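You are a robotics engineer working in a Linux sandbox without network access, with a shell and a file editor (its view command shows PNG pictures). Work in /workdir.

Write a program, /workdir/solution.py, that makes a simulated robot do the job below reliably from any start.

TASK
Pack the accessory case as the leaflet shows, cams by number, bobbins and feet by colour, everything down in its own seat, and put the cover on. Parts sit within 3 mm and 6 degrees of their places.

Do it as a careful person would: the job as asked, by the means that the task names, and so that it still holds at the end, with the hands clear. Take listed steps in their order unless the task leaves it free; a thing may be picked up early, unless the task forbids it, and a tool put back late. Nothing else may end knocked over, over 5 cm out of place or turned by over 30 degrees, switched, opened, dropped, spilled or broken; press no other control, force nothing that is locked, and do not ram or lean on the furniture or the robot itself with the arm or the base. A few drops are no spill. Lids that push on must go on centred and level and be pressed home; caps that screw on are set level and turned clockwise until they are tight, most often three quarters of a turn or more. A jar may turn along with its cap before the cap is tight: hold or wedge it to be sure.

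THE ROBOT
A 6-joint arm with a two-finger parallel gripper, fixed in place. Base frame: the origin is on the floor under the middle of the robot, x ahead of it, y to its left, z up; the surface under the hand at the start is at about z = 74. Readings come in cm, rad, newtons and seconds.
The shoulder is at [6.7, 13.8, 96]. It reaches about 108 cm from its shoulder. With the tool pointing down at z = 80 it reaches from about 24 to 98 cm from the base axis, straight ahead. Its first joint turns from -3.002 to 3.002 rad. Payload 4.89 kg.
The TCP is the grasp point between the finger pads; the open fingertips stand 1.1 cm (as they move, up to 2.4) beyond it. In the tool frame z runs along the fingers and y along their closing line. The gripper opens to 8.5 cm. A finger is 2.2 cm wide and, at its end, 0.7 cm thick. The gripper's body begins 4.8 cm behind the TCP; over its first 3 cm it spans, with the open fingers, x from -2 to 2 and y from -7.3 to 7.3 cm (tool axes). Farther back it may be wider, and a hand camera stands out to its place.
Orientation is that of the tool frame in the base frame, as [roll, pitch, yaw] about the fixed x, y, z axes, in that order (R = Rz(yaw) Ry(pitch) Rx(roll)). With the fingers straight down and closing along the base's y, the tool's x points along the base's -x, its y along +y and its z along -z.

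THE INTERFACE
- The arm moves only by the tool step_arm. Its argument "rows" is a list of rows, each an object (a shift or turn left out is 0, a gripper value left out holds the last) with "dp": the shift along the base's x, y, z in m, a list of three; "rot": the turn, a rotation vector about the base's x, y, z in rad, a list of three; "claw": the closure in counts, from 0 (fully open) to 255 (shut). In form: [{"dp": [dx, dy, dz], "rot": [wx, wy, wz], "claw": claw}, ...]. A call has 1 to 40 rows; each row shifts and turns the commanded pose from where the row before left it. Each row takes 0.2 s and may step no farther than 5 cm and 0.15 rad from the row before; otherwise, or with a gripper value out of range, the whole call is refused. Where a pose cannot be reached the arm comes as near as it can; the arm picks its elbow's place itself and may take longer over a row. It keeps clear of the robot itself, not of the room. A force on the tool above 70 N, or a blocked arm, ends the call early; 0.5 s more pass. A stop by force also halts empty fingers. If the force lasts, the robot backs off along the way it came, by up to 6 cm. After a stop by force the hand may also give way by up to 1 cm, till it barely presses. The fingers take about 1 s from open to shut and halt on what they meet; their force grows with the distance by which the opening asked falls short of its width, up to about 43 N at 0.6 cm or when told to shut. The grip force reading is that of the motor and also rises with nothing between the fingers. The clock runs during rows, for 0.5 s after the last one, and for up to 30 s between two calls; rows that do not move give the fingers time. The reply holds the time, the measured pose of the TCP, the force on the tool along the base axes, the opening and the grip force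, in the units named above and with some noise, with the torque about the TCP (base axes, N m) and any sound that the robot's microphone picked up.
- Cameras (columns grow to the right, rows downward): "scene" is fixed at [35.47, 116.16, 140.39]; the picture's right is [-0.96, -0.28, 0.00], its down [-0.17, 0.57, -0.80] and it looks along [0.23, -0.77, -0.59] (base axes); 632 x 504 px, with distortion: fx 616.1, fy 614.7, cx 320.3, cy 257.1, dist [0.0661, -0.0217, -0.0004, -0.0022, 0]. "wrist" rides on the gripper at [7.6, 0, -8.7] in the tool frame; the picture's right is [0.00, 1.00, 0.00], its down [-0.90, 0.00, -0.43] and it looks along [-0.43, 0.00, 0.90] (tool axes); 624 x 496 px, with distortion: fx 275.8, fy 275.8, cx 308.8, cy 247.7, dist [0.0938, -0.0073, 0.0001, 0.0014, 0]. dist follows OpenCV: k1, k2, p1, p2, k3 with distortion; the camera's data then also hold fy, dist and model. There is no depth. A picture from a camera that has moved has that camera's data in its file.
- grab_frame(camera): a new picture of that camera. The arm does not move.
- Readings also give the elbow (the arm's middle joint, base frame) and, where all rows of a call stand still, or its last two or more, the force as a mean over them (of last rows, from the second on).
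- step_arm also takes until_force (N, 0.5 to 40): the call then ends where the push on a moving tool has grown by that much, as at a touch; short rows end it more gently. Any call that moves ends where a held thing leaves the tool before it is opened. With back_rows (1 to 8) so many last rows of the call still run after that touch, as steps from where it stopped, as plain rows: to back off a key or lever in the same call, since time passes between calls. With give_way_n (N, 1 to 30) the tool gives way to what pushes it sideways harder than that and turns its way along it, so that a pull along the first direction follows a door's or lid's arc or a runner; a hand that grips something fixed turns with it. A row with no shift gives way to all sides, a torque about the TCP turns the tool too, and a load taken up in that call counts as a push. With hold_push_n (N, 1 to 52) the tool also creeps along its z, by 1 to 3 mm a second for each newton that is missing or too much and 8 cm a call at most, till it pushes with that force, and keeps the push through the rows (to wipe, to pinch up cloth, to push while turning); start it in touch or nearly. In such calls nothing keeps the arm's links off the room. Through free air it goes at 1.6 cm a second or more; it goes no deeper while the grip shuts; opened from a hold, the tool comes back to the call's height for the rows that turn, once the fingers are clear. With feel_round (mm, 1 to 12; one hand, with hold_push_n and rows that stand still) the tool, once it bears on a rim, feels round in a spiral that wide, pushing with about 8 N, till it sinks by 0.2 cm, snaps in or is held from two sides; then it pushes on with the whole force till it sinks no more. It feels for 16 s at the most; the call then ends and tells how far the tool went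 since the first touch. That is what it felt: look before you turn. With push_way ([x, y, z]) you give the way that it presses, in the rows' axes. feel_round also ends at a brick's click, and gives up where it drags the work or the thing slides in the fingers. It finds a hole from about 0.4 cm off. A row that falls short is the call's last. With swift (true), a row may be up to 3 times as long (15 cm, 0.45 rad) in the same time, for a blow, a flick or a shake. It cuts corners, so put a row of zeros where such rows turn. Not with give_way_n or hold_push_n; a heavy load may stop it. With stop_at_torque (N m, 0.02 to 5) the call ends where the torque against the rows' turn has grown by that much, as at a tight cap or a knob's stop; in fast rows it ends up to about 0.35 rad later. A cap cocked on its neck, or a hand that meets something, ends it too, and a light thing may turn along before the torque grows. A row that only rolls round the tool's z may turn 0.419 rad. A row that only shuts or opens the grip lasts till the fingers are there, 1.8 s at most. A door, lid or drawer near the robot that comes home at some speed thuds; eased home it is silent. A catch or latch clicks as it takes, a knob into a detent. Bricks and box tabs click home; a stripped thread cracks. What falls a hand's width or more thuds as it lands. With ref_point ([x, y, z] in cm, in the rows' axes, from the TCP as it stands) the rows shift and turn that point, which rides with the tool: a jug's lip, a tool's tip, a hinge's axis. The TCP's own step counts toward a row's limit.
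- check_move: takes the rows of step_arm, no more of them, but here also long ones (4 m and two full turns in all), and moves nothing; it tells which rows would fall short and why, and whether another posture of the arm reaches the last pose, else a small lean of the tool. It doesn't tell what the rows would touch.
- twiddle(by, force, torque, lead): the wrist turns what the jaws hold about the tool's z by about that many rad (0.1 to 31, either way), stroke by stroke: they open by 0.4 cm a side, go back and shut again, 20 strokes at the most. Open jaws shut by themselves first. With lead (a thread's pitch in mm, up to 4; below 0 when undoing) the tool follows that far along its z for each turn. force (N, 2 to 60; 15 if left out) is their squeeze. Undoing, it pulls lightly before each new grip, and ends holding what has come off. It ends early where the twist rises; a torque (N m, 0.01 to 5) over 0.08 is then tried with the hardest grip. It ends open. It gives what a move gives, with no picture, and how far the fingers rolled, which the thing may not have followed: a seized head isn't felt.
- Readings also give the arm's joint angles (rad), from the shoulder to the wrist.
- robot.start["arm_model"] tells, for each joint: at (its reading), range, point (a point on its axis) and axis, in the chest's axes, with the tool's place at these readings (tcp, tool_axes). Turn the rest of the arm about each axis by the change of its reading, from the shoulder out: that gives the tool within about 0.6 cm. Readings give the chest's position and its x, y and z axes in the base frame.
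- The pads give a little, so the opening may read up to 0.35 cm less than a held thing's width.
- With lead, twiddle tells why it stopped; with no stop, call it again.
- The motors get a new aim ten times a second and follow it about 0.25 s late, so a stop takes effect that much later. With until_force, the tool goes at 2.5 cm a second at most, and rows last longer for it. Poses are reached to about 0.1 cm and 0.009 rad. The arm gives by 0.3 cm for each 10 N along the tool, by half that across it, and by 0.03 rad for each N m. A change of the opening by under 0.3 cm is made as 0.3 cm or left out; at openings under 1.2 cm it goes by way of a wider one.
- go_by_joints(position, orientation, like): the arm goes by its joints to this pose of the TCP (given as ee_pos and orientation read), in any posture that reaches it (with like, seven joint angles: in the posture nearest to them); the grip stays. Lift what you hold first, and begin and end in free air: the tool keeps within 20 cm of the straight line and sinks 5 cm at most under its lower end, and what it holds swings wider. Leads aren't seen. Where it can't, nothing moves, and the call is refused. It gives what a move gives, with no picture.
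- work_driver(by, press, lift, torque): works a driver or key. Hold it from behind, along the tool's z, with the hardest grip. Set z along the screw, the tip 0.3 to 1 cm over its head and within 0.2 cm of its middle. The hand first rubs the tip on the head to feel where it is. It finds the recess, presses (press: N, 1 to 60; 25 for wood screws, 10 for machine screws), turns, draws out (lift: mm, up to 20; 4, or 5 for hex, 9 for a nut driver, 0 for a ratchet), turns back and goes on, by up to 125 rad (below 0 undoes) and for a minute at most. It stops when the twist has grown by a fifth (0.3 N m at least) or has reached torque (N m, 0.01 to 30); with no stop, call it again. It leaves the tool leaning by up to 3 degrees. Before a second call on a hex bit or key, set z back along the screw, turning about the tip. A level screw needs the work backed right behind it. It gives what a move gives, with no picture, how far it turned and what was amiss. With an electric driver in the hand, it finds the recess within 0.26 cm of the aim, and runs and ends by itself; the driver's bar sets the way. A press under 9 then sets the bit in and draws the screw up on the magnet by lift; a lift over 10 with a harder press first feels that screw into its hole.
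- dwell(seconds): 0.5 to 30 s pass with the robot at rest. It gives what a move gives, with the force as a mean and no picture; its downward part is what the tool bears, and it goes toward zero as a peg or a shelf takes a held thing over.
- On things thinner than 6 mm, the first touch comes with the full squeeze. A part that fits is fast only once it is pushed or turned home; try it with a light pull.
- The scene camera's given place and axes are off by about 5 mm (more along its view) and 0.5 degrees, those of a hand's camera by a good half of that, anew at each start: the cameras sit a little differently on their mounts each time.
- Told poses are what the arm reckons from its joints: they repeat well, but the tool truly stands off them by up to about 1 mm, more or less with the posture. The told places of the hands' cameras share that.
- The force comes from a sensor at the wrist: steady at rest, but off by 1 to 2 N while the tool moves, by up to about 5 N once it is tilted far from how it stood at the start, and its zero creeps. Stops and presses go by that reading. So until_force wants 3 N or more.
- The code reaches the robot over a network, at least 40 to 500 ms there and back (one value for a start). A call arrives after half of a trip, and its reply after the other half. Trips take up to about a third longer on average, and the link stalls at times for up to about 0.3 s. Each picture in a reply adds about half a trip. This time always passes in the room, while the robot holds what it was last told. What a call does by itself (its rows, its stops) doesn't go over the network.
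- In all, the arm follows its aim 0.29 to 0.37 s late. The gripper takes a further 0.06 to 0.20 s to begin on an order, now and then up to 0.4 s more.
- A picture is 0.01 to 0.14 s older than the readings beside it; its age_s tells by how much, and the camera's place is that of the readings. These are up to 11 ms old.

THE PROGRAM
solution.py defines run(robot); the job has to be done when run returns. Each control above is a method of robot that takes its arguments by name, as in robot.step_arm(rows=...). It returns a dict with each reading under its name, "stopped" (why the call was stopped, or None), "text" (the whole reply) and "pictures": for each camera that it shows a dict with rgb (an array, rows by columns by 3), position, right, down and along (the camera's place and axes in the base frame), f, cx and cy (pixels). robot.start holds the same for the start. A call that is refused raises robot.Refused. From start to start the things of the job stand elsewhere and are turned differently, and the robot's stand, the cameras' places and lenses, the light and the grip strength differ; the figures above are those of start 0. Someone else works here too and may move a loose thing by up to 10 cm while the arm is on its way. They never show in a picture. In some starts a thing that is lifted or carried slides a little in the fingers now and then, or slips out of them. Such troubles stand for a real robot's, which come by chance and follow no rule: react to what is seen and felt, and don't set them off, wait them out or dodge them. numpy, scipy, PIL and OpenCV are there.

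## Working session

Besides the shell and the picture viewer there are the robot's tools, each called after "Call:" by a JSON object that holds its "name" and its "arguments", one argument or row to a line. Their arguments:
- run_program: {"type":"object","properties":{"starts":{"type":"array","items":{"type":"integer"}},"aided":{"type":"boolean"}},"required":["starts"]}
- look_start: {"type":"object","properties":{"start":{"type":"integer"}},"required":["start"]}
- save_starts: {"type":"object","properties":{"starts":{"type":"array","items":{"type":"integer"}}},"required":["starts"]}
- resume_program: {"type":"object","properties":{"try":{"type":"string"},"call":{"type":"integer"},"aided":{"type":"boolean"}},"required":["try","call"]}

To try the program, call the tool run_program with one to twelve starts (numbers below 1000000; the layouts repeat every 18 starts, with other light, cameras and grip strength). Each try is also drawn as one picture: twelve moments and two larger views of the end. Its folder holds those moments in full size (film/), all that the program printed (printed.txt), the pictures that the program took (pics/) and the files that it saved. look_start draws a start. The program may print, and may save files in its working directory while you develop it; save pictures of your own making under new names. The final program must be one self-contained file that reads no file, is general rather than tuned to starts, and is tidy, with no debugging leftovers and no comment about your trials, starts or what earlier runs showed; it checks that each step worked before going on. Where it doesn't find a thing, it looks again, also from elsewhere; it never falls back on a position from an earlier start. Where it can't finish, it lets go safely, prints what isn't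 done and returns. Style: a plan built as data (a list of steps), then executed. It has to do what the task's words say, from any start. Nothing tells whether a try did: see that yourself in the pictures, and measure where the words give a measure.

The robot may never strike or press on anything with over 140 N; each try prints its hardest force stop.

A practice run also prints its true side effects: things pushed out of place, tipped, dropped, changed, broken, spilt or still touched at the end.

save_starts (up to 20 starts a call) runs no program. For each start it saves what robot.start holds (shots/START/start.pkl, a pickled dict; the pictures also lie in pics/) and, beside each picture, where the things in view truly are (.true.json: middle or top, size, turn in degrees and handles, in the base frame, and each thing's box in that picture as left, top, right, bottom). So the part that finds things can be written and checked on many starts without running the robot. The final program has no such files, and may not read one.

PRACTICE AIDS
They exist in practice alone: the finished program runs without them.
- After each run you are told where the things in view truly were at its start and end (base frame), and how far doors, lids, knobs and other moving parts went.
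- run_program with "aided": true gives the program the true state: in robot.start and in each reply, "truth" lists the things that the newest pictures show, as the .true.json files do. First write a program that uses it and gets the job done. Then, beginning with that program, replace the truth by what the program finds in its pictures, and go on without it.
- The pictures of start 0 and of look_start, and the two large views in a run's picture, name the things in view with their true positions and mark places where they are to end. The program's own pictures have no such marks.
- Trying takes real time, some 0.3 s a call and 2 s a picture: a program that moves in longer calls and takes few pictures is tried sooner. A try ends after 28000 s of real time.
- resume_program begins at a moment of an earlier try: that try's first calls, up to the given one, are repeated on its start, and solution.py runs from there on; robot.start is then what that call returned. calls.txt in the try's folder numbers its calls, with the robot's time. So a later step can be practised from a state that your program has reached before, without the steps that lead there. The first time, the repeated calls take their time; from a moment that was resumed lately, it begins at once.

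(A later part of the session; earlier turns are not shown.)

Call:
{"name": "run_program", "arguments": {
  "starts": [180,181,182,183,184,185,186,187,188,189,190,191],
  "aided": true
}}

```text
start 180: the program ran to its end; ended at 1436 s after 666 calls; force stops 0; side effects: none; picture: runs/026_start180/film.png
truly, at the start (base frame, cm): stitch cam middle [71.0, 15.5, 76.2], turned -90.0 degrees; stitch cam middle [64.5, 22.5, 76.2], turned -90.0 degrees; stitch cam middle [64.5, 8.5, 76.2], turned -90.0 degrees; stitch cam middle [58.0, 15.5, 76.2], turned -90.0 degrees; stitch cam middle [71.0, 22.5, 76.2], turned -90.0 degrees; wound bobbin middle [58.0, 8.5, 76.2], turned -90.0 degrees; wound bobbin middle [58.0, 22.5, 76.2], turned -90.0 degrees; wound bobbin middle [71.0, 8.5, 76.2], turned -90.0 degrees; wound bobbin middle [64.5, 15.5, 76.2], turned -90.0 degrees; zigzag foot middle [53.1, 52.1, 75.2], turned 3.0 degrees; roller foot middle [61.0, 59.5, 76.4], turned 90.0 degrees; glide foot middle [50.4, 26.9, 75.2], turned 120.0 degrees; waxed thread reel middle [78.3, 36.9, 77.3], turned 149.0 degrees; oiler middle [82.1, 12.0, 77.8], turned 130.0 degrees; needle tube middle [83.7, 2.8, 77.7], turned 132.0 degrees; race brush middle [59.5, 73.5, 75.9], turned 0.0 degrees
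truly, at the end (base frame, cm): accessory case cover middle [64.6, 39.0, 80.8], turned -90.0 degrees; accessory case base middle [64.5, 39.0, 77.7], turned -90.0 degrees; accessory case board middle [70.0, 39.0, 75.2], turned -90.0 degrees
orange bobbin: the held thing left the tool
grey foot: the held thing left the tool
white foot: the held thing left the tool
reel: the held thing left the tool
The case is packed and its cover is on.
calls 666 pics 148 cpu 134

start 181: the program ran to its end; ended at 1867 s after 741 calls; force stops 0; side effects: none; picture: runs/026_start181/film.png
truly, at the start (base frame, cm): stitch cam middle [81.0, -4.5, 76.2], turned -90.0 degrees; stitch cam middle [74.5, 2.5, 76.2], turned -90.0 degrees; stitch cam middle [74.5, -11.5, 76.2], turned -90.0 degrees; stitch cam middle [68.0, -4.5, 76.2], turned -90.0 degrees; stitch cam middle [81.0, 2.5, 76.2], turned -90.0 degrees; wound bobbin middle [68.0, -11.5, 76.2], turned -90.0 degrees; wound bobbin middle [68.0, 2.5, 76.2], turned -90.0 degrees; wound bobbin middle [81.0, -11.5, 76.2], turned -90.0 degrees; wound bobbin middle [74.5, -4.5, 76.2], turned -90.0 degrees; zigzag foot middle [61.8, 25.8, 74.6], turned 122.0 degrees; roller foot middle [66.4, 46.9, 76.4], turned 87.0 degrees; glide foot middle [61.6, 31.0, 75.2], turned -48.0 degrees; waxed thread reel middle [92.4, -0.4, 77.3], turned 41.0 degrees; oiler middle [86.3, -4.7, 77.8], turned 150.0 degrees; needle tube middle [95.4, -13.9, 77.7], turned -11.0 degrees; race brush middle [70.7, 44.2, 75.9], turned -93.0 degrees
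truly, at the end (base frame, cm): accessory case cover middle [74.5, 19.0, 80.8], turned -90.0 degrees
cam 5: the held thing left the tool
brass foot: the held thing left the tool
white foot: the held thing left the tool
reel: it is not where it was
reel: the held thing left the tool
The case is packed and its cover is on.
calls 741 pics 172 cpu 170

start 182: the program ran to its end; ended at 1667 s after 698 calls; force stops 0; side effects: none; picture: runs/026_start182/film.png
truly, at the start (base frame, cm): stitch cam middle [66.0, 5.5, 76.2], turned -90.0 degrees; stitch cam middle [59.5, 12.5, 76.2], turned -90.0 degrees; stitch cam middle [59.5, -1.5, 76.2], turned -90.0 degrees; stitch cam middle [53.0, 5.5, 76.2], turned -90.0 degrees; stitch cam middle [66.0, 12.5, 76.2], turned -90.0 degrees; wound bobbin middle [53.0, -1.5, 76.2], turned -90.0 degrees; wound bobbin middle [53.0, 12.5, 76.2], turned -90.0 degrees; wound bobbin middle [66.0, -1.5, 76.2], turned -90.0 degrees; wound bobbin middle [59.5, 5.5, 76.2], turned -90.0 degrees; zigzag foot middle [44.6, 37.7, 75.2], turned 8.0 degrees; roller foot middle [47.9, 25.5, 75.2], turned -137.0 degrees; glide foot middle [52.0, 65.5, 76.4], turned -143.0 degrees; waxed thread reel middle [75.4, 25.3, 77.3], turned 39.0 degrees; oiler middle [76.8, 0.0, 77.8], turned -12.0 degrees; needle tube middle [79.0, -7.2, 77.7], turned 131.0 degrees; race brush middle [44.9, 41.8, 74.7], turned 173.0 degrees
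truly, at the end (base frame, cm): accessory case cover middle [59.6, 28.9, 80.8], turned -90.0 degrees
teal bobbin: the held thing left the tool
grey foot: the held thing left the tool
grey foot: the fingers did not get it
reel: the held thing left the tool
needle tube: the held thing left the tool
The case is packed and its cover is on.
calls 698 pics 174 cpu 346

start 183: the program ran to its end; ended at 2301 s after 939 calls; force stops 0; side effects: ac reel is still touched; picture: runs/026_start183/film.png
truly, at the start (base frame, cm): stitch cam middle [81.0, 10.5, 76.2], turned -90.0 degrees; stitch cam middle [74.5, 17.5, 76.2], turned -90.0 degrees; stitch cam middle [74.5, 3.5, 76.2], turned -90.0 degrees; stitch cam middle [68.0, 10.5, 76.2], turned -90.0 degrees; stitch cam middle [81.0, 17.5, 76.2], turned -90.0 degrees; wound bobbin middle [68.0, 3.5, 76.2], turned -90.0 degrees; wound bobbin middle [68.0, 17.5, 76.2], turned -90.0 degrees; wound bobbin middle [81.0, 3.5, 76.2], turned -90.0 degrees; wound bobbin middle [74.5, 10.5, 76.2], turned -90.0 degrees; zigzag foot middle [71.4, 53.9, 76.4], turned -36.0 degrees; roller foot middle [69.1, 48.2, 76.4], turned -7.0 degrees; glide foot middle [61.9, 45.0, 75.2], turned 58.0 degrees; waxed thread reel middle [87.9, 29.3, 77.3], turned 8.0 degrees; oiler middle [94.1, 5.6, 77.8], turned 77.0 degrees; needle tube middle [78.5, -0.4, 77.7], turned -61.0 degrees; race brush middle [67.7, 70.6, 75.9], turned 56.0 degrees
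truly, at the end (base frame, cm): stitch cam middle [78.7, 42.2, 77.2], turned -90.0 degrees; stitch cam middle [78.7, 38.1, 77.2], turned -90.0 degrees; stitch cam middle [78.7, 34.0, 77.2], turned -90.0 degrees; stitch cam middle [78.8, 29.9, 77.2], turned -90.0 degrees; stitch cam middle [78.7, 25.8, 77.2], turned -90.0 degrees; wound bobbin middle [74.5, 42.6, 77.3], turned -60.0 degrees; wound bobbin middle [74.4, 39.5, 77.3], turned -165.0 degrees; wound bobbin middle [74.4, 36.4, 77.3], turned -90.0 degrees; wound bobbin middle [74.5, 33.3, 77.3], turned -90.0 degrees; zigzag foot middle [70.2, 42.7, 78.0], turned -90.0 degrees; roller foot middle [70.3, 39.3, 78.0], turned -90.0 degrees; glide foot middle [84.7, -0.9, 75.8], turned 1.0 degrees; waxed thread reel middle [87.1, 11.8, 78.3], turned -33.0 degrees; oiler middle [94.1, 5.6, 77.8], turned 77.0 degrees; needle tube middle [78.5, -0.4, 77.7], turned -61.0 degrees; race brush middle [70.2, 27.4, 77.5], turned -90.0 degrees
cam 2: the fingers did not get it
cam 2: the hand met something on its way down
cam 5: the held thing left the tool
grey foot: the hand met something on its way down
grey foot: the hand met something on its way down
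brass foot: the held thing left the tool
white foot: the held thing left the tool
white foot: the hand met something on its way down
white foot: the hand met something on its way down
white foot: the fingers did not get it
Could not pack the white foot: it would not go to its seat
brush: it does not go into its seat
reel: the held thing left the tool
cess_time(); r = f(self, *a, **k); m = show(self, a, r)
                                 ~^^^^^^^^^^^^^^^
  File "solution.py", line 912, in feel
    return self.follow(poses, until_force=force) is not None
           ~~~~~~~~~~~^^^^^^^^^^^^^^^^^^^^^^^^^^
  File "solution.py", line 2358, in follow
    if DROP['left'] is None or guards or len(poses) < 4: return _follow(self, poses, **guards)
                                                                ~~~~~~~^^^^^^^^^^^^^^^^^^^^^^^
  File "solution.py", line 874, in follow
    stopped = self.call(rows, **guards)
  File "solution.py", line 860, in call
    self.reading = self.robot.step_arm(rows=rows, **guards)
                   ~~~~~~~~~~~~~~~~~~~^^^^^^^^^^^^^^^^^^^^^
  File "solution.py", line 2236, in g
    if s.t > WATCHDOG: raise RuntimeError('watchdog')
                       ^^^^^^^^^^^^^^^^^^^^^^^^^^^^^^
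RuntimeError: watchdog

calls 939 pics 214 cpu 210

start 184: the program ran to its end; ended at 1212 s after 567 calls; force stops 0; side effects: none; picture: runs/026_start184/film.png
truly, at the start (base frame, cm): stitch cam middle [71.0, 10.5, 76.2], turned -90.0 degrees; stitch cam middle [64.5, 17.5, 76.2], turned -90.0 degrees; stitch cam middle [64.5, 3.5, 76.2], turned -90.0 degrees; stitch cam middle [58.0, 10.5, 76.2], turned -90.0 degrees; stitch cam middle [71.0, 17.5, 76.2], turned -90.0 degrees; wound bobbin middle [58.0, 3.5, 76.2], turned -90.0 degrees; wound bobbin middle [58.0, 17.5, 76.2], turned -90.0 degrees; wound bobbin middle [71.0, 3.5, 76.2], turned -90.0 degrees; wound bobbin middle [64.5, 10.5, 76.2], turned -90.0 degrees; zigzag foot middle [61.5, 63.4, 76.4], turned 134.0 degrees; roller foot middle [54.7, 40.7, 76.4], turned 29.0 degrees; glide foot middle [51.9, 29.9, 75.2], turned 110.0 degrees; waxed thread reel middle [75.8, 39.1, 77.3], turned 40.0 degrees; oiler middle [88.4, 9.4, 75.2], turned -88.0 degrees; needle tube middle [69.0, -3.7, 77.7], turned 101.0 degrees; race brush middle [56.9, 68.3, 75.9], turned 171.0 degrees
truly, at the end (base frame, cm): accessory case cover middle [64.6, 34.0, 80.8], turned -90.0 degrees; accessory case base middle [64.5, 34.0, 77.7], turned -90.0 degrees; accessory case board middle [70.0, 34.0, 75.2], turned -90.0 degrees
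cam 5: the held thing left the tool
reel: the held thing left the tool
needle tube: the held thing left the tool
oiler: the held thing left the tool
The case is packed and its cover is on.
calls 567 pics 125 cpu 97

start 185: the program ran to its end; ended at 1292 s after 598 calls; force stops 0; side effects: none; picture: runs/026_start185/film.png
truly, at the start (base frame, cm): stitch cam middle [71.0, 15.5, 76.2], turned -90.0 degrees; stitch cam middle [64.5, 22.5, 76.2], turned -90.0 degrees; stitch cam middle [64.5, 8.5, 76.2], turned -90.0 degrees; stitch cam middle [58.0, 15.5, 76.2], turned -90.0 degrees; stitch cam middle [71.0, 22.5, 76.2], turned -90.0 degrees; wound bobbin middle [58.0, 8.5, 76.2], turned -90.0 degrees; wound bobbin middle [58.0, 22.5, 76.2], turned -90.0 degrees; wound bobbin middle [71.0, 8.5, 76.2], turned -90.0 degrees; wound bobbin middle [64.5, 15.5, 76.2], turned -90.0 degrees; zigzag foot middle [51.5, 53.9, 75.2], turned -70.0 degrees; roller foot middle [56.2, 69.4, 76.4], turned 89.0 degrees; glide foot middle [50.1, 34.6, 75.2], turned 41.0 degrees; waxed thread reel middle [78.7, 25.6, 77.3], turned 113.0 degrees; oiler middle [82.3, 7.1, 77.8], turned 159.0 degrees; needle tube middle [83.0, 12.5, 77.7], turned -154.0 degrees; race brush middle [57.5, 59.2, 75.9], turned 24.0 degrees
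truly, at the end (base frame, cm): accessory case cover middle [64.5, 39.0, 80.8], turned -90.0 degrees; blue shorts middle [64.6, -14.5, 77.1], its own corners (two of the hem, then the upper outer ends) [[63.4, -20.2, 74.5], [63.8, -9.2, 74.5], [66.6, -10.5, 77.3], [68.7, -10.6, 74.5]], the middle of its top edge [62.6, -5.3, 77.8], 25% lying open; grey mending basket middle [66.0, -14.4, 77.0], turned -90.0 degrees; folded blue shorts middle [42.0, -32.2, 76.3], turned -90.0 degrees; folded blue shorts middle [40.6, -33.0, 74.7], turned -91.0 degrees
cam 2: the held thing left the tool
brass foot: the held thing left the tool
white foot: the held thing left the tool
reel: the held thing left the tool
reel: stopped in row 7: the held thing left the tool; the commanded pose is now the measured one
oiler: stopped in row 12: the held thing left the tool; the commanded pose is now the measured one
The case is packed and its cover is on.
calls 598 pics 139 cpu 128

start 186: the program ran to its end; ended at 1441 s after 648 calls; force stops 0; side effects: none; picture: runs/026_start186/film.png
truly, at the start (base frame, cm): stitch cam middle [81.0, 10.5, 76.2], turned -90.0 degrees; stitch cam middle [74.5, 17.5, 76.2], turned -90.0 degrees; stitch cam middle [74.5, 3.5, 76.2], turned -90.0 degrees; stitch cam middle [68.0, 10.5, 76.2], turned -90.0 degrees; stitch cam middle [81.0, 17.5, 76.2], turned -90.0 degrees; wound bobbin middle [68.0, 3.5, 76.2], turned -90.0 degrees; wound bobbin middle [68.0, 17.5, 76.2], turned -90.0 degrees; wound bobbin middle [81.0, 3.5, 76.2], turned -90.0 degrees; wound bobbin middle [74.5, 10.5, 76.2], turned -90.0 degrees; zigzag foot middle [60.9, 48.7, 75.2], turned 81.0 degrees; roller foot middle [67.9, 61.8, 76.4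], turned -48.0 degrees; glide foot middle [62.2, 39.7, 75.2], turned 146.0 degrees; waxed thread reel middle [92.3, 23.5, 77.3], turned -60.0 degrees; oiler middle [77.8, -3.4, 77.8], turned -99.0 degrees; needle tube middle [98.0, 9.6, 74.7], turned -91.0 degrees; race brush middle [67.6, 71.1, 75.9], turned 36.0 degrees
truly, at the end (base frame, cm): accessory case cover middle [74.5, 34.0, 80.8], turned -90.0 degrees; blue shorts middle [74.6, -19.5, 77.1], its own corners (two of the hem, then the upper outer ends) [[73.4, -25.2, 74.5], [73.8, -14.2, 74.5], [76.6, -15.5, 77.3], [78.7, -15.6, 74.5]], the middle of its top edge [72.6, -10.3, 77.8], 25% lying open; folded blue shorts middle [52.0, -37.2, 76.3], turned -90.0 degrees; grey mending basket middle [76.0, -19.4, 77.0], turned -90.0 degrees; folded blue shorts middle [50.6, -38.0, 74.7], turned -91.0 degrees
teal bobbin: the held thing left the tool
grey foot: the held thing left the tool
brass foot: the held thing left the tool
oiler: the held thing left the tool
The case is packed and its cover is on.
calls 648 pics 141 cpu 138

start 187: the program ran to its end; ended at 1238 s after 596 calls; force stops 0; side effects: none; picture: runs/026_start187/film.png
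truly, at the start (base frame, cm): stitch cam middle [76.0, 10.5, 76.2], turned -90.0 degrees; stitch cam middle [69.5, 17.5, 76.2], turned -90.0 degrees; stitch cam middle [69.5, 3.5, 76.2], turned -90.0 degrees; stitch cam middle [63.0, 10.5, 76.2], turned -90.0 degrees; stitch cam middle [76.0, 17.5, 76.2], turned -90.0 degrees; wound bobbin middle [63.0, 3.5, 76.2], turned -90.0 degrees; wound bobbin middle [63.0, 17.5, 76.2], turned -90.0 degrees; wound bobbin middle [76.0, 3.5, 76.2], turned -90.0 degrees; wound bobbin middle [69.5, 10.5, 76.2], turned -90.0 degrees; zigzag foot middle [56.4, 27.3, 75.5], turned 101.0 degrees; roller foot middle [63.3, 48.3, 76.4], turned -3.0 degrees; glide foot middle [56.6, 50.9, 75.2], turned 165.0 degrees; waxed thread reel middle [84.7, 30.1, 77.3], turned 58.0 degrees; oiler middle [85.7, 3.4, 77.8], turned -54.0 degrees; needle tube middle [79.4, 0.5, 77.7], turned 58.0 degrees; race brush middle [62.1, 68.0, 75.9], turned 72.0 degrees
truly, at the end (base frame, cm): accessory case cover middle [69.5, 33.9, 80.8], turned -90.0 degrees; accessory case base middle [69.5, 34.0, 77.7], turned -90.0 degrees
cam 5: the held thing left the tool
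grey foot: the held thing left the tool
white foot: the held thing left the tool
reel: it is not where it was
oiler: the held thing left the tool
The case is packed and its cover is on.
calls 596 pics 136 cpu 122

start 188: the program ran to its end; ended at 1630 s after 675 calls; force stops 0; side effects: none; picture: runs/026_start188/film.png
truly, at the start (base frame, cm): stitch cam middle [66.0, 15.5, 76.2], turned -90.0 degrees; stitch cam middle [59.5, 22.5, 76.2], turned -90.0 degrees; stitch cam middle [59.5, 8.5, 76.2], turned -90.0 degrees; stitch cam middle [53.0, 15.5, 76.2], turned -90.0 degrees; stitch cam middle [66.0, 22.5, 76.2], turned -90.0 degrees; wound bobbin middle [53.0, 8.5, 76.2], turned -90.0 degrees; wound bobbin middle [53.0, 22.5, 76.2], turned -90.0 degrees; wound bobbin middle [66.0, 8.5, 76.2], turned -90.0 degrees; wound bobbin middle [59.5, 15.5, 76.2], turned -90.0 degrees; zigzag foot middle [43.1, 46.9, 75.2], turned -174.0 degrees; roller foot middle [44.5, 39.7, 75.2], turned 2.0 degrees; glide foot middle [51.0, 72.3, 76.4], turned -177.0 degrees; waxed thread reel middle [71.0, 32.4, 77.3], turned 41.0 degrees; oiler middle [79.3, 4.5, 77.8], turned 157.0 degrees; needle tube middle [59.3, 2.0, 77.7], turned -95.0 degrees; race brush middle [46.8, 55.6, 74.7], turned 74.0 degrees
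truly, at the end (base frame, cm): accessory case cover middle [59.8, 38.0, 80.8], turned -89.0 degrees; accessory case base middle [59.8, 38.0, 77.7], turned -89.0 degrees
cam 3: the held thing left the tool
cam 3: the fingers did not keep it
grey foot: the held thing left the tool
white foot: the held thing left the tool
needle tube: the held thing left the tool
needle tube: stopped in row 3: the held thing left the tool; the commanded pose is now the measured one
The case is packed and its cover is on.
calls 675 pics 156 cpu 146

start 189: the program ran to its end; ended at 1835 s after 763 calls; force stops 0; side effects: none; picture: runs/026_start189/film.png
truly, at the start (base frame, cm): stitch cam middle [76.0, 5.5, 76.2], turned -90.0 degrees; stitch cam middle [69.5, 12.5, 76.2], turned -90.0 degrees; stitch cam middle [69.5, -1.5, 76.2], turned -90.0 degrees; stitch cam middle [63.0, 5.5, 76.2], turned -90.0 degrees; stitch cam middle [76.0, 12.5, 76.2], turned -90.0 degrees; wound bobbin middle [63.0, -1.5, 76.2], turned -90.0 degrees; wound bobbin middle [63.0, 12.5, 76.2], turned -90.0 degrees; wound bobbin middle [76.0, -1.5, 76.2], turned -90.0 degrees; wound bobbin middle [69.5, 5.5, 76.2], turned -90.0 degrees; zigzag foot middle [66.4, 50.1, 76.4], turned -54.0 degrees; roller foot middle [63.5, 57.4, 76.4], turned -90.0 degrees; glide foot middle [57.5, 34.5, 75.2], turned -99.0 degrees; waxed thread reel middle [87.3, 19.4, 77.3], turned -126.0 degrees; oiler middle [89.8, -2.0, 77.8], turned -14.0 degrees; needle tube middle [85.2, 5.6, 77.7], turned -92.0 degrees; race brush middle [63.5, 63.2, 75.9], turned 56.0 degrees
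truly, at the end (base frame, cm): accessory case cover middle [69.4, 28.6, 80.8], turned -91.0 degrees; accessory case base middle [69.4, 28.6, 77.7], turned -91.0 degrees; accessory case board middle [75.0, 29.0, 75.2], turned -90.0 degrees
orange bobbin: the held thing left the tool
white foot: the held thing left the tool
needle tube: the held thing left the tool
needle tube: the fingers did not keep it
cam 4: the fingers did not get it
cam 5: it is not where it was
needle tube: the fingers did not keep it
needle tube: the fingers did not keep it
needle tube: the hand met something on its way down
oiler: the held thing left the tool
cam 5: it is not where it was
The case is packed and its cover is on.
calls 763 pics 176 cpu 376

start 190: the program ran to its end; ended at 1383 s after 628 calls; force stops 0; side effects: none; picture: runs/026_start190/film.png
truly, at the start (base frame, cm): stitch cam middle [81.0, 5.5, 76.2], turned -90.0 degrees; stitch cam middle [74.5, 12.5, 76.2], turned -90.0 degrees; stitch cam middle [74.5, -1.5, 76.2], turned -90.0 degrees; stitch cam middle [68.0, 5.5, 76.2], turned -90.0 degrees; stitch cam middle [81.0, 12.5, 76.2], turned -90.0 degrees; wound bobbin middle [68.0, -1.5, 76.2], turned -90.0 degrees; wound bobbin middle [68.0, 12.5, 76.2], turned -90.0 degrees; wound bobbin middle [81.0, -1.5, 76.2], turned -90.0 degrees; wound bobbin middle [74.5, 5.5, 76.2], turned -90.0 degrees; zigzag foot middle [61.8, 30.8, 74.6], turned -163.0 degrees; roller foot middle [58.1, 28.0, 75.2], turned -67.0 degrees; glide foot middle [60.7, 14.7, 75.2], turned -10.0 degrees; waxed thread reel middle [91.8, 39.4, 77.3], turned -2.0 degrees; oiler middle [77.3, -8.3, 77.8], turned 0.0 degrees; needle tube middle [88.8, 4.8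, 77.7], turned -173.0 degrees; race brush middle [66.5, 58.8, 75.9], turned 96.0 degrees
truly, at the end (base frame, cm): accessory case cover middle [74.5, 28.9, 80.8], turned -90.0 degrees; blue shorts middle [74.6, -24.5, 77.1], its own corners (two of the hem, then the upper outer ends) [[73.4, -30.3, 74.5], [73.8, -19.2, 74.5], [76.6, -20.6, 77.3], [78.7, -20.6, 74.5]], the middle of its top edge [72.6, -15.3, 77.8], 25% lying open; grey mending basket middle [76.0, -24.4, 77.0], turned -90.0 degrees
cam 1: the held thing left the tool
cam 3: stopped in row 5: the held thing left the tool; the commanded pose is now the measured one
grey foot: the held thing left the tool
brass foot: it is not where it was
brush: the held thing left the tool
reel: the held thing left the tool
The case is packed and its cover is on.
calls 628 pics 140 cpu 149

start 191: the program ran to its end; ended at 2222 s after 923 calls; force stops 0; side effects: none; picture: runs/026_start191/film.png
truly, at the start (base frame, cm): stitch cam middle [81.0, 0.5, 76.2], turned -90.0 degrees; stitch cam middle [74.5, 7.5, 76.2], turned -90.0 degrees; stitch cam middle [74.5, -6.5, 76.2], turned -90.0 degrees; stitch cam middle [68.0, 0.5, 76.2], turned -90.0 degrees; stitch cam middle [81.0, 7.5, 76.2], turned -90.0 degrees; wound bobbin middle [68.0, -6.5, 76.2], turned -90.0 degrees; wound bobbin middle [68.0, 7.5, 76.2], turned -90.0 degrees; wound bobbin middle [81.0, -6.5, 76.2], turned -90.0 degrees; wound bobbin middle [74.5, 0.5, 76.2], turned -90.0 degrees; zigzag foot middle [60.8, 36.1, 75.2], turned 52.0 degrees; roller foot middle [70.7, 48.6, 76.4], turned 0.0 degrees; glide foot middle [63.5, 30.4, 75.2], turned -173.0 degrees; waxed thread reel middle [89.2, 32.8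, 77.3], turned -77.0 degrees; oiler middle [77.6, -13.8, 77.8], turned -40.0 degrees; needle tube middle [91.8, -2.0, 77.7], turned 34.0 degrees; race brush middle [69.7, 40.0, 75.9], turned -43.0 degrees
truly, at the end (base frame, cm): stitch cam middle [78.7, 32.2, 77.2], turned -90.0 degrees; stitch cam middle [78.7, 28.1, 77.2], turned -90.0 degrees; stitch cam middle [78.7, 24.0, 77.2], turned -90.0 degrees; stitch cam middle [67.9, 0.5, 76.2], turned -94.0 degrees; stitch cam middle [78.7, 15.8, 77.2], turned -90.0 degrees; wound bobbin middle [74.5, 32.6, 77.3], turned -74.0 degrees; wound bobbin middle [74.5, 29.5, 77.3], turned -165.0 degrees; wound bobbin middle [74.4, 26.4, 77.3], turned -90.0 degrees; wound bobbin middle [74.4, 23.2, 77.3], turned -90.0 degrees; zigzag foot middle [70.2, 32.6, 78.0], turned -90.0 degrees; roller foot middle [70.3, 29.3, 78.0], turned -90.0 degrees; glide foot middle [70.3, 26.1, 78.0], turned -90.0 degrees; waxed thread reel middle [74.3, 19.6, 78.9], turned -77.0 degrees; oiler middle [74.4, 15.5, 79.4], turned -14.0 degrees; needle tube middle [70.3, 22.7, 79.3], turned 34.0 degrees; race brush middle [70.2, 17.4, 77.5], turned -90.0 degrees
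cam 4: stopped in row 5: the held thing left the tool; the commanded pose is now the measured one
Could not pack the cam 4: it is not to be found
cam 5: the held thing left the tool
brass foot: the held thing left the tool
brass foot: the fingers did not get it
brass foot: the fingers did not get it
brass foot: the fingers did not get it
brass foot: the fingers did not get it
brass foot: the fingers did not get it
brass foot: the fingers did not get it
brass foot: the fingers did not get it
brass foot: the fingers did not get it
brass foot: stopped in row 6: the held thing left the tool; the commanded pose is now the measured one
brass foot: stopped in row 5: the held thing left the tool; the commanded pose is now the measured one
white foot: it is not where it was
reel: the held thing left the tool
oiler: the held thing left the tool
Could not check the parts: not in its seat: cam 4
Not done: cam 4, cover
calls 923 pics 253 cpu 198
```

```bash
cd /workdir; cat sec; grep -n "^#" runs/026_start191/trace.txt | head -8; awk '/^# pack cam 4/,/^# pack cam 5/' runs/026_start191/trace.txt | cut -c1-200 | head -60
```

```text
#!/bin/bash
# sec RUN FROM TO : a section of a trace
sed -n "/$2/,/$3/p" runs/$1/trace.txt | grep -v 'big tray 0.[5678].*moved \[ *-\?0\.[0 ]' | grep -v shows_through | cut -c1-${W:-160}
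26:# pack cam 1 t48 [22]
40:# pack cam 2 t117 [42]
53:# pack cam 3 t158 [62]
66:# pack cam 4 t199 [82]
90:# pack cam 5 t356 [154]
114:# pack black bobbin t455 [198]
127:# pack pink bobbin t497 [218]
140:# pack teal bobbin t544 [240]
# pack cam 4 t199 [82]
    plan cam 4 onto tray open 4.70 w 3.3 grip [0.   0.   2.04] lean 0/0 skew 0 [82 0.1s]
    track cam 4 0.68 moved [-0.03 -0.05] -0.6 [85 0.0s]
    fingers asked 2.30 gap 3.32 force 40 F [ 3.2 -0.2  1.5] [88 0.0s]
    track cam 4 0.61 moved [-0.11  0.04] -0.0 [89 0.0s]
      call 91 12 {} t218 [70.11  4.54 84.32] F [ 0.4 -0.1  0.4] M [ 0.05  0.05 -0.02] gap 2.28 0.0 stopped in row 5: the held thing left the tool; the commanded pose is now the measured one 
cam 4: stopped in row 5: the held thing left the tool; the commanded pose is now the measured one
    search cam 4 0.00   [98 0.2s]
    search cam 4 0.00  anyhow [98 0.0s]
    inspect cam 4 [68.03  0.63 76.29] False TRUE [67.9, 0.5, 76.2] y-94 t0 [98 0.4s]
    search cam 4 0.00   [109 0.2s]
    search cam 4 0.00  anyhow [109 0.0s]
    inspect cam 4 [67.95  0.58 76.29] False TRUE [67.9, 0.5, 76.2] y-94 t0 [109 0.4s]
    search cam 4 0.00 [78.82 22.45 79.21] yaw -12.7 tilt 87  [113 0.8s]
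    search cam 4 0.00 [78.14 22.21 79.63] yaw -113.6 tilt 59 anyhow [113 1.4s]
    inspect cam 4 [78.7  19.99 77.29] False TRUE [78.7, 24.0, 77.2] y-90 t0 [113 3.5s]
    search cam 4 0.00   [132 0.2s]
    search cam 4 0.00  anyhow [132 0.0s]
    inspect cam 4 [67.97  0.62 76.29] False TRUE [67.9, 0.5, 76.2] y-94 t0 [132 0.4s]
    search cam 4 0.00   [154 0.2s]
    search cam 4 0.00  anyhow [154 0.0s]
    inspect cam 4 [68.46  0.45 75.69] False TRUE [67.9, 0.5, 76.2] y-94 t0 [154 0.4s]
    took cam 4 157 s
Could not pack the cam 4: it is not to be found
# pack cam 5 t356 [154]
# pack cam 4 t1902 [792]
    search cam 4 0.00   [798 0.2s]
    search cam 4 0.00  anyhow [798 0.0s]
    inspect cam 4 [68.03  0.63 76.29] False TRUE [67.9, 0.5, 76.2] y-94 t0 [798 0.4s]
    search cam 4 0.00   [806 0.2s]
    search cam 4 0.00  anyhow [806 0.0s]
    inspect cam 4 [67.93  0.56 76.29] False TRUE [67.9, 0.5, 76.2] y-94 t0 [806 0.3s]
    search cam 4 0.00 [78.46 22.54 79.51] yaw 87.1 tilt 94  [812 0.9s]
    search cam 4 0.00 [78.11 22.21 79.65] yaw -114.8 tilt 61 anyhow [812 1.5s]
    inspect cam 4 [78.73 19.98 77.29] False TRUE [78.7, 24.0, 77.2] y-90 t0 [812 3.7s]
    search cam 4 0.09 [73.68 26.58 78.62] yaw 73.4 tilt 89  [828 0.9s]
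    search cam 4 0.11 [74.37 25.61 77.95] yaw -83.2 tilt 60 anyhow [828 1.4s]
    inspect cam 4 [72.24 25.95 80.99] False TRUE [78.7, 24.0, 77.2] y-90 t0 [828 3.6s]
    search cam 4 0.00   [852 0.2s]
    search cam 4 0.00  anyhow [852 0.0s]
    inspect cam 4 [68.41  0.43 75.69] False TRUE [67.9, 0.5, 76.2] y-94 t0 [852 0.4s]
    took cam 4 141 s
    big tray 0.76 n2753 moved [-0.01  0.01  0.  ] 0.02 [860]
    track cam 1 0.83 moved [ 0.   -0.01] -0.0 [860 0.0s]
    gauge cam 1 0.84 off [ 0.01 -0.01  0.04] [-0.25  0.43  0.07] [860 0.1s]
    shows_through 0.38 [860 0.1s]
    track cam 2 0.80 moved [-0.03 -0.03] -0.1 [860 0.0s]
    gauge cam 2 0.81 off [ 0.04 -0.05  0.01] [-1.77 -1.08 -0.16] [860 0.1s]
    shows_through 0.49 [860 0.1s]
    track cam 3 0.76 moved [0.02 0.01] 0.3 [860 0.0s]
    gauge cam 3 0.76 off [0.   0.   0.03] [-0.21 -0.72  0.02] [860 0.1s]
    shows_through 0.40 [860 0.1s]
    track cam 5 0.76 moved [0.05 0.04] 0.5 [860 0.0s]
    gauge cam 5 0.77 off [-0.04  0.03  0.04] [-0.29 -0.7   0.34] [860 0.1s]
    shows_through 0.42 [860 0.1s]
    track black bobbin 0.60 moved [0.06 0.  ] 0.0 [860 0.0s]
    gauge black bobbin 0.59 off [ 0.02  0.06 -0.02] [ -1.99  -1.33 104.99] [860 0.1s]
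    shows_through 0.24 [860 0.1s]
    track pink bobbin 0.78 moved [ 0.06 -0.  ] 0.0 [860 0.0s]
    gauge pink bobbin 0.79 off [0.02 0.03 0.04] [-1.32 -0.71 15.  ] [860 0.1s]
```

```bash
cd /workdir; awk '/^# pack white foot/,/^# pack reel/' runs/026_start183/trace.txt | grep -v "  track\|  big\|  search\|shows_thr\|  gauge" | cut -c1-190 | head -120
```

```text
# pack white foot t1217 [486]
    plan white foot onto tray open 2.30 w 0.9 grip [0.   0.   1.58] lean 0/0 skew 0 [486 0.0s]
    fingers asked -0.10 gap 0.91 force 28 F [-0.3 -0.3 -0.7] [492 0.0s]
    fingers asked -0.10 gap 0.00 force 22 F [-0.7  0.4 -0.5] [496 0.0s]
    DROPPED white foot at [70.7 36.4 85.1] [496]
white foot: the held thing left the tool
    inspect white foot [66.95 40.02 76.26] 0.40 [69.61 41.15 77.8 ] yaw -23.2 tilt 64 TRUE [66.1, 32.7, 76.2] y0 t90 [503 6.4s]
    inspect white foot [66.08 32.75 76.54] 0.69 [66.18 32.69 76.32] yaw 1.3 tilt 90 TRUE [66.1, 32.7, 76.2] y0 t90 [511 2.1s]
    plan white foot onto board ROUGH open 3.85 w 2.5 grip [0.   0.   1.55] lean 0/0 skew 0 [511 3.4s]
    fingers asked 0.60 gap 2.42 force 28 F [ 0.2  0.  -0.2] [517 0.0s]
    feel stop 0.35 short, F [ 0.  -0.1  0.4] M [-0.01 -0.01  0.02] [520 0.0s]
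    inspect white foot [84.94 -1.03 76.3 ] 0.86 [84.98 -1.07 75.89] yaw 91.8 tilt 99 TRUE [85.0, -1.0, 75.8] y91 t99 [528 0.9s]
    plan white foot onto board open 2.20 w 0.8 grip [0.3  0.   2.23] lean 9/0 skew 0 [528 0.4s]
    feel stop 0.38 short, F [-1.1  0.2  0.4] M [-0.06 -0.02  0.01] [533 0.0s]
white foot: the hand met something on its way down
    inspect white foot [84.97 -1.08 75.89] 0.85 [84.95 -1.07 75.89] yaw 92.4 tilt 99 TRUE [85.0, -1.0, 75.8] y91 t99 [539 0.9s]
    plan white foot onto board open 2.20 w 0.8 grip [-0.3   0.    2.23] lean 9/0 skew 0 [539 0.4s]
    feel stop 0.41 short, F [-0.6  0.6  0.3] M [-0.07  0.   -0.01] [544 0.0s]
white foot: the hand met something on its way down
    inspect white foot [84.97 -1.   75.89] 0.85 [84.97 -1.06 75.89] yaw 92.1 tilt 99 TRUE [85.0, -1.0, 75.8] y91 t99 [550 0.9s]
    plan white foot onto board ROUGH open 2.26 w 0.9 grip [0.  0.  1.4] lean 17/0 skew 0 [550 0.4s]
    feel stop 0.59 short, F [0.5 0.1 0.3] M [-0.04  0.11  0.01] [557 0.0s]
white foot: the fingers did not get it
    inspect white foot [84.97 -1.06 75.89] 0.68 [85.23 -0.97 76.16] yaw 176.1 tilt 91 TRUE [85.2, -0.9, 76.1] y177 t91 [565 0.8s]
    plan white foot onto board ROUGH open 3.82 w 2.4 grip [0.   0.   1.59] lean 0/0 skew 0 [565 0.4s]
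    fingers asked 0.60 gap 2.42 force 28 F [0.1 0.3 0.7] [571 0.0s]
    feel stop 0.53 short, F [0.5 0.9 0.3] M [-0.14  0.04  0.02] [574 0.0s]
    inspect white foot [86.95  4.96 76.13] 0.88 [86.75  4.82 75.89] yaw 91.7 tilt 99 TRUE [86.7, 4.9, 75.8] y91 t99 [582 0.9s]
    plan white foot onto board open 2.20 w 0.8 grip [-0.3   0.    2.23] lean 9/0 skew 0 [582 0.6s]
    fingers asked -0.20 gap 0.88 force 28 F [-0.2  0.7  0.5] [588 0.0s]
    feel stop 0.37 short, F [0.7 0.6 0.6] M [-0.09  0.07  0.02] [592 0.0s]
    inspect white foot [84.94 -1.03 76.06] 0.91 [84.6  -1.04 75.89] yaw 1.2 tilt 99 TRUE [84.6, -1.0, 75.8] y1 t99 [600 0.9s]
    plan white foot onto board open 1.80 w 0.8 grip [-0.3   0.    2.23] lean 9/0 skew 0 [600 0.4s]
    fingers asked -0.20 gap 0.88 force 28 F [0.5 0.3 0.7] [606 0.0s]
    feel stop 2.84 short, F [ 0.2  0.3 -0.2] M [-0.04  0.04  0.01] [610 0.0s]
    inspect white foot [86.95  4.96 76.06] 0.92 [84.99  5.02 75.89] yaw 18.9 tilt 99 TRUE [85.0, 5.1, 75.8] y18 t99 [618 0.8s]
    plan white foot onto board open 2.20 w 0.8 grip [-0.3   0.    2.23] lean 9/0 skew 0 [618 0.4s]
    fingers asked -0.20 gap 0.91 force 28 F [ 0.   0.7 -0.2] [624 0.0s]
    feel stop 0.33 short, F [-0.3  0.2  0.7] M [-0.03 -0.05  0.01] [628 0.0s]
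    inspect white foot [84.94 -1.03 76.06] 0.89 [84.58 -0.98 75.89] yaw 1.4 tilt 99 TRUE [84.6, -0.9, 75.8] y1 t99 [636 1.0s]
    plan white foot onto board open 1.80 w 0.8 grip [-0.3   0.    2.23] lean 9/0 skew 0 [636 0.5s]
    fingers asked -0.20 gap 0.91 force 28 F [0.5 0.4 0.6] [642 0.0s]
    feel stop 0.32 short, F [0.  0.4 0.9] M [-0.09  0.01  0.01] [646 0.0s]
    inspect white foot [86.95  4.96 76.06] 0.89 [86.74  4.96 75.89] yaw 1.2 tilt 99 TRUE [86.7, 5.0, 75.8] y1 t99 [654 1.0s]
    plan white foot onto board open 2.20 w 0.8 grip [-0.3   0.    2.23] lean 9/0 skew 0 [654 0.5s]
    fingers asked -0.20 gap 0.91 force 28 F [-0.1  0.6  0.3] [660 0.0s]
    feel stop 0.38 short, F [-0.4  0.3  0.8] M [-0.06 -0.09  0.  ] [664 0.0s]
    inspect white foot [84.94 -1.03 76.06] 0.90 [84.77 -1.15 75.89] yaw 0.7 tilt 99 TRUE [84.7, -1.1, 75.8] y0 t99 [672 0.9s]
    plan white foot onto board open 1.80 w 0.8 grip [-0.3   0.    2.23] lean 9/0 skew 0 [672 0.4s]
    fingers asked -0.20 gap 0.91 force 28 F [0.1 0.3 0.8] [678 0.0s]
    feel stop 0.39 short, F [-0.4  0.2  0.7] M [-0.06 -0.04  0.  ] [682 0.0s]
    inspect white foot [86.95  4.96 76.06] 0.93 [86.84  5.04 75.89] yaw 0.3 tilt 99 TRUE [86.8, 5.1, 75.8] y0 t99 [690 0.9s]
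    plan white foot onto board open 2.20 w 0.8 grip [-0.3   0.    2.23] lean 9/0 skew 0 [690 0.5s]
    fingers asked -0.20 gap 0.91 force 28 F [-0.7  0.4  0.5] [696 0.0s]
    feel stop 0.37 short, F [0.2 0.3 1.1] M [-0.08  0.01  0.  ] [700 0.0s]
    inspect white foot [84.94 -1.03 76.06] 0.88 [84.76 -1.06 75.89] yaw 0.5 tilt 99 TRUE [84.7, -1.0, 75.8] y0 t99 [708 0.9s]
    plan white foot onto board open 1.80 w 0.8 grip [-0.3   0.    2.23] lean 9/0 skew 0 [708 0.5s]
    fingers asked -0.20 gap 0.91 force 27 F [-0.2  0.6  0.8] [714 0.0s]
    feel stop 0.38 short, F [-0.7  0.8  1. ] M [-0.14 -0.13  0.01] [720 0.0s]
    inspect white foot [86.95  4.96 76.06] 0.91 [86.79  4.91 75.89] yaw 1.0 tilt 99 TRUE [86.8, 5.0, 75.8] y1 t99 [728 0.9s]
    plan white foot onto board open 2.20 w 0.8 grip [-0.3   0.    2.23] lean 9/0 skew 0 [728 0.5s]
    fingers asked -0.20 gap 0.91 force 27 F [-0.2  0.8  0.6] [734 0.0s]
    feel stop 0.37 short, F [-0.1  0.   1.7] M [-0.03 -0.02  0.01] [738 0.0s]
    inspect white foot [84.94 -1.03 76.06] 0.91 [84.77 -0.98 75.89] yaw 1.7 tilt 99 TRUE [84.7, -0.9, 75.8] y1 t99 [746 1.0s]
    took white foot 657 s
Could not pack the white foot: it would not go to its seat
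# pack brush t1874 [746]
    plan brush onto tray open 2.40 w 1.0 grip [-0.    0.    2.33] lean 15/15 skew 0 [746 0.2s]
    fingers asked 0.00 gap 1.01 force 28 F [-0.9  0.3  1.3] [752 0.0s]
    follow_load SLID still 0.50 n102 drop 0.68 (0.15) free 0.72 [0.   0.09] [756 0.1s]
    feel stop 0.53 short, F [ 0.2 -0.2  0.6] M [ 0.03 -0.04  0.05] [762 0.0s]
    lower short 0.28 miss [-0.02  0.02] F [ 0.2 -0.2  0.6] [762 0.0s]
    follow_load  still 0.64 n96 drop 0.71 (-0.10) free 0.81 [-0.06 -0.04] [764 0.1s]
    feel stop 0.50 short, F [-0.2 -0.4  1.4] M [ 0.09 -0.04  0.08] [770 0.0s]
    lower short 0.25 miss [-0.01  0.  ] F [-0.2 -0.4  1.4] [770 0.0s]
    follow_load  still 0.67 n96 drop 0.70 (-0.10) free 0.81 [-0.05 -0.04] [772 0.2s]
    feel stop 1.02 short, F [-0.3 -0.9  1.9] M [ 0.17 -0.03  0.06] [776 0.0s]
    lower short 0.77 miss [ 0.03 -0.  ] F [-0.3 -0.9  1.9] [776 0.0s]
    follow_load  still 0.67 n96 drop 0.71 (-0.10) free 0.80 [-0.06 -0.04] [778 0.1s]
    feel stop 0.50 short, F [-0.2 -0.7  1.1] M [ 0.12 -0.05  0.07] [782 0.0s]
    lower short 0.25 miss [-0.03 -0.02] F [-0.2 -0.7  1.1] [782 0.0s]
    follow_load  still 0.66 n96 drop 0.73 (0.23) free 0.80 [-0.05 -0.04] [784 0.1s]
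    feel stop 0.55 short, F [-0.1 -1.   1. ] M [ 0.16 -0.04  0.05] [789 0.0s]
    lower short 0.30 miss [0.06 0.04] F [-0.1 -1.   1. ] [789 0.0s]
    follow_load  still 0.62 n96 drop 0.65 (-0.10) free 0.75 [-0.05 -0.04] [791 0.1s]
    feel stop 0.51 short, F [ 0.4 -0.3  1.8] M [ 0.03 -0.01  0.07] [795 0.0s]
    lower short 0.26 miss [-0.06  0.02] F [ 0.4 -0.3  1.8] [795 0.0s]
    follow_load  still 0.67 n96 drop 0.70 (-0.10) free 0.80 [-0.06 -0.04] [797 0.1s]
    feel stop 0.98 short, F [-0.2 -0.8  1.3] M [ 0.15 -0.06  0.07] [802 0.0s]
    lower short 0.73 miss [-0.   -0.02] F [-0.2 -0.8  1.3] [802 0.0s]
    follow_load  still 0.64 n96 drop 0.70 (-0.10) free 0.78 [-0.05 -0.04] [804 0.1s]
    feel stop 1.00 short, F [ 0.1 -0.6  0.9] M [ 0.11 -0.03  0.05] [808 0.0s]
    lower short 0.75 miss [0.01 0.  ] F [ 0.1 -0.6  0.9] [808 0.0s]
    follow_load  still 0.60 n96 drop 0.63 (-0.10) free 0.75 [-0.05 -0.04] [810 0.1s]
    feel stop 1.03 short, F [-0.5 -0.2  1.1] M [ 0.1  -0.06  0.06] [817 0.0s]
    lower short 0.78 miss [0.03 0.04] F [-0.5 -0.2  1.1] [817 0.0s]
    follow_load  still 0.64 n96 drop 0.69 (-0.10) free 0.79 [-0.05 -0.04] [819 0.2s]
    feel stop 0.99 short, F [-0.3 -0.2  0.9] M [ 0.06 -0.07  0.07] [825 0.0s]
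    lower short 0.74 miss [0.05 0.03] F [-0.3 -0.2  0.9] [825 0.0s]
    follow_load  still 0.57 n96 drop 0.62 (-0.09) free 0.71 [-0.05 -0.03] [827 0.1s]
    feel stop 0.49 short, F [ 0.1 -0.1  2. ] M [ 0.08 -0.06  0.07] [831 0.0s]
    lower short 0.24 miss [0.01 0.04] F [ 0.1 -0.1  2. ] [831 0.0s]
    follow_load  still 0.62 n96 drop 0.71 (-0.10) free 0.76 [-0.06 -0.03] [833 0.1s]
    feel stop 0.50 short, F [ 0.  -0.4  1.5] M [0.12 0.01 0.04] [838 0.0s]
    lower short 0.25 miss [0.03 0.01] F [ 0.  -0.4  1.5] [838 0.0s]
brush: it does not go into its seat
    feel stop 0.64 short, F [-0.1 -0.6  0.7] M [ 0.1  -0.04  0.07] [842 0.0s]
    inspect brush [86.96 12.96 75.96] 0.81 [86.88 12.99 75.96] yaw -91.0 tilt 0 TRUE [86.8, 13.0, 75.9] y-90 t0 [851 1.2s]
    plan brush onto tray open 2.40 w 1.0 grip [0.   0.   2.33] lean 0/0 skew 0 [851 0.0s]
    fingers asked 0.00 gap 1.01 force 28 F [-1.1  0.   1.8] [857 0.0s]
    follow_load  still 0.81 n146 drop 0.82 (0.02) free 0.84 [-0.13 -0.06] [861 0.1s]
    feel stop 0.23 short, F [-0.2  0.2  1.7] M [-0.04 -0.06 -0.01] [867 0.0s]
    lower short -0.02 miss [ 0.   -0.05] F [-0.2  0.2  1.7] [867 0.0s]
    confirm brush True [871 0.0s]
    took brush 237 s
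# pack reel t2112 [871]
```

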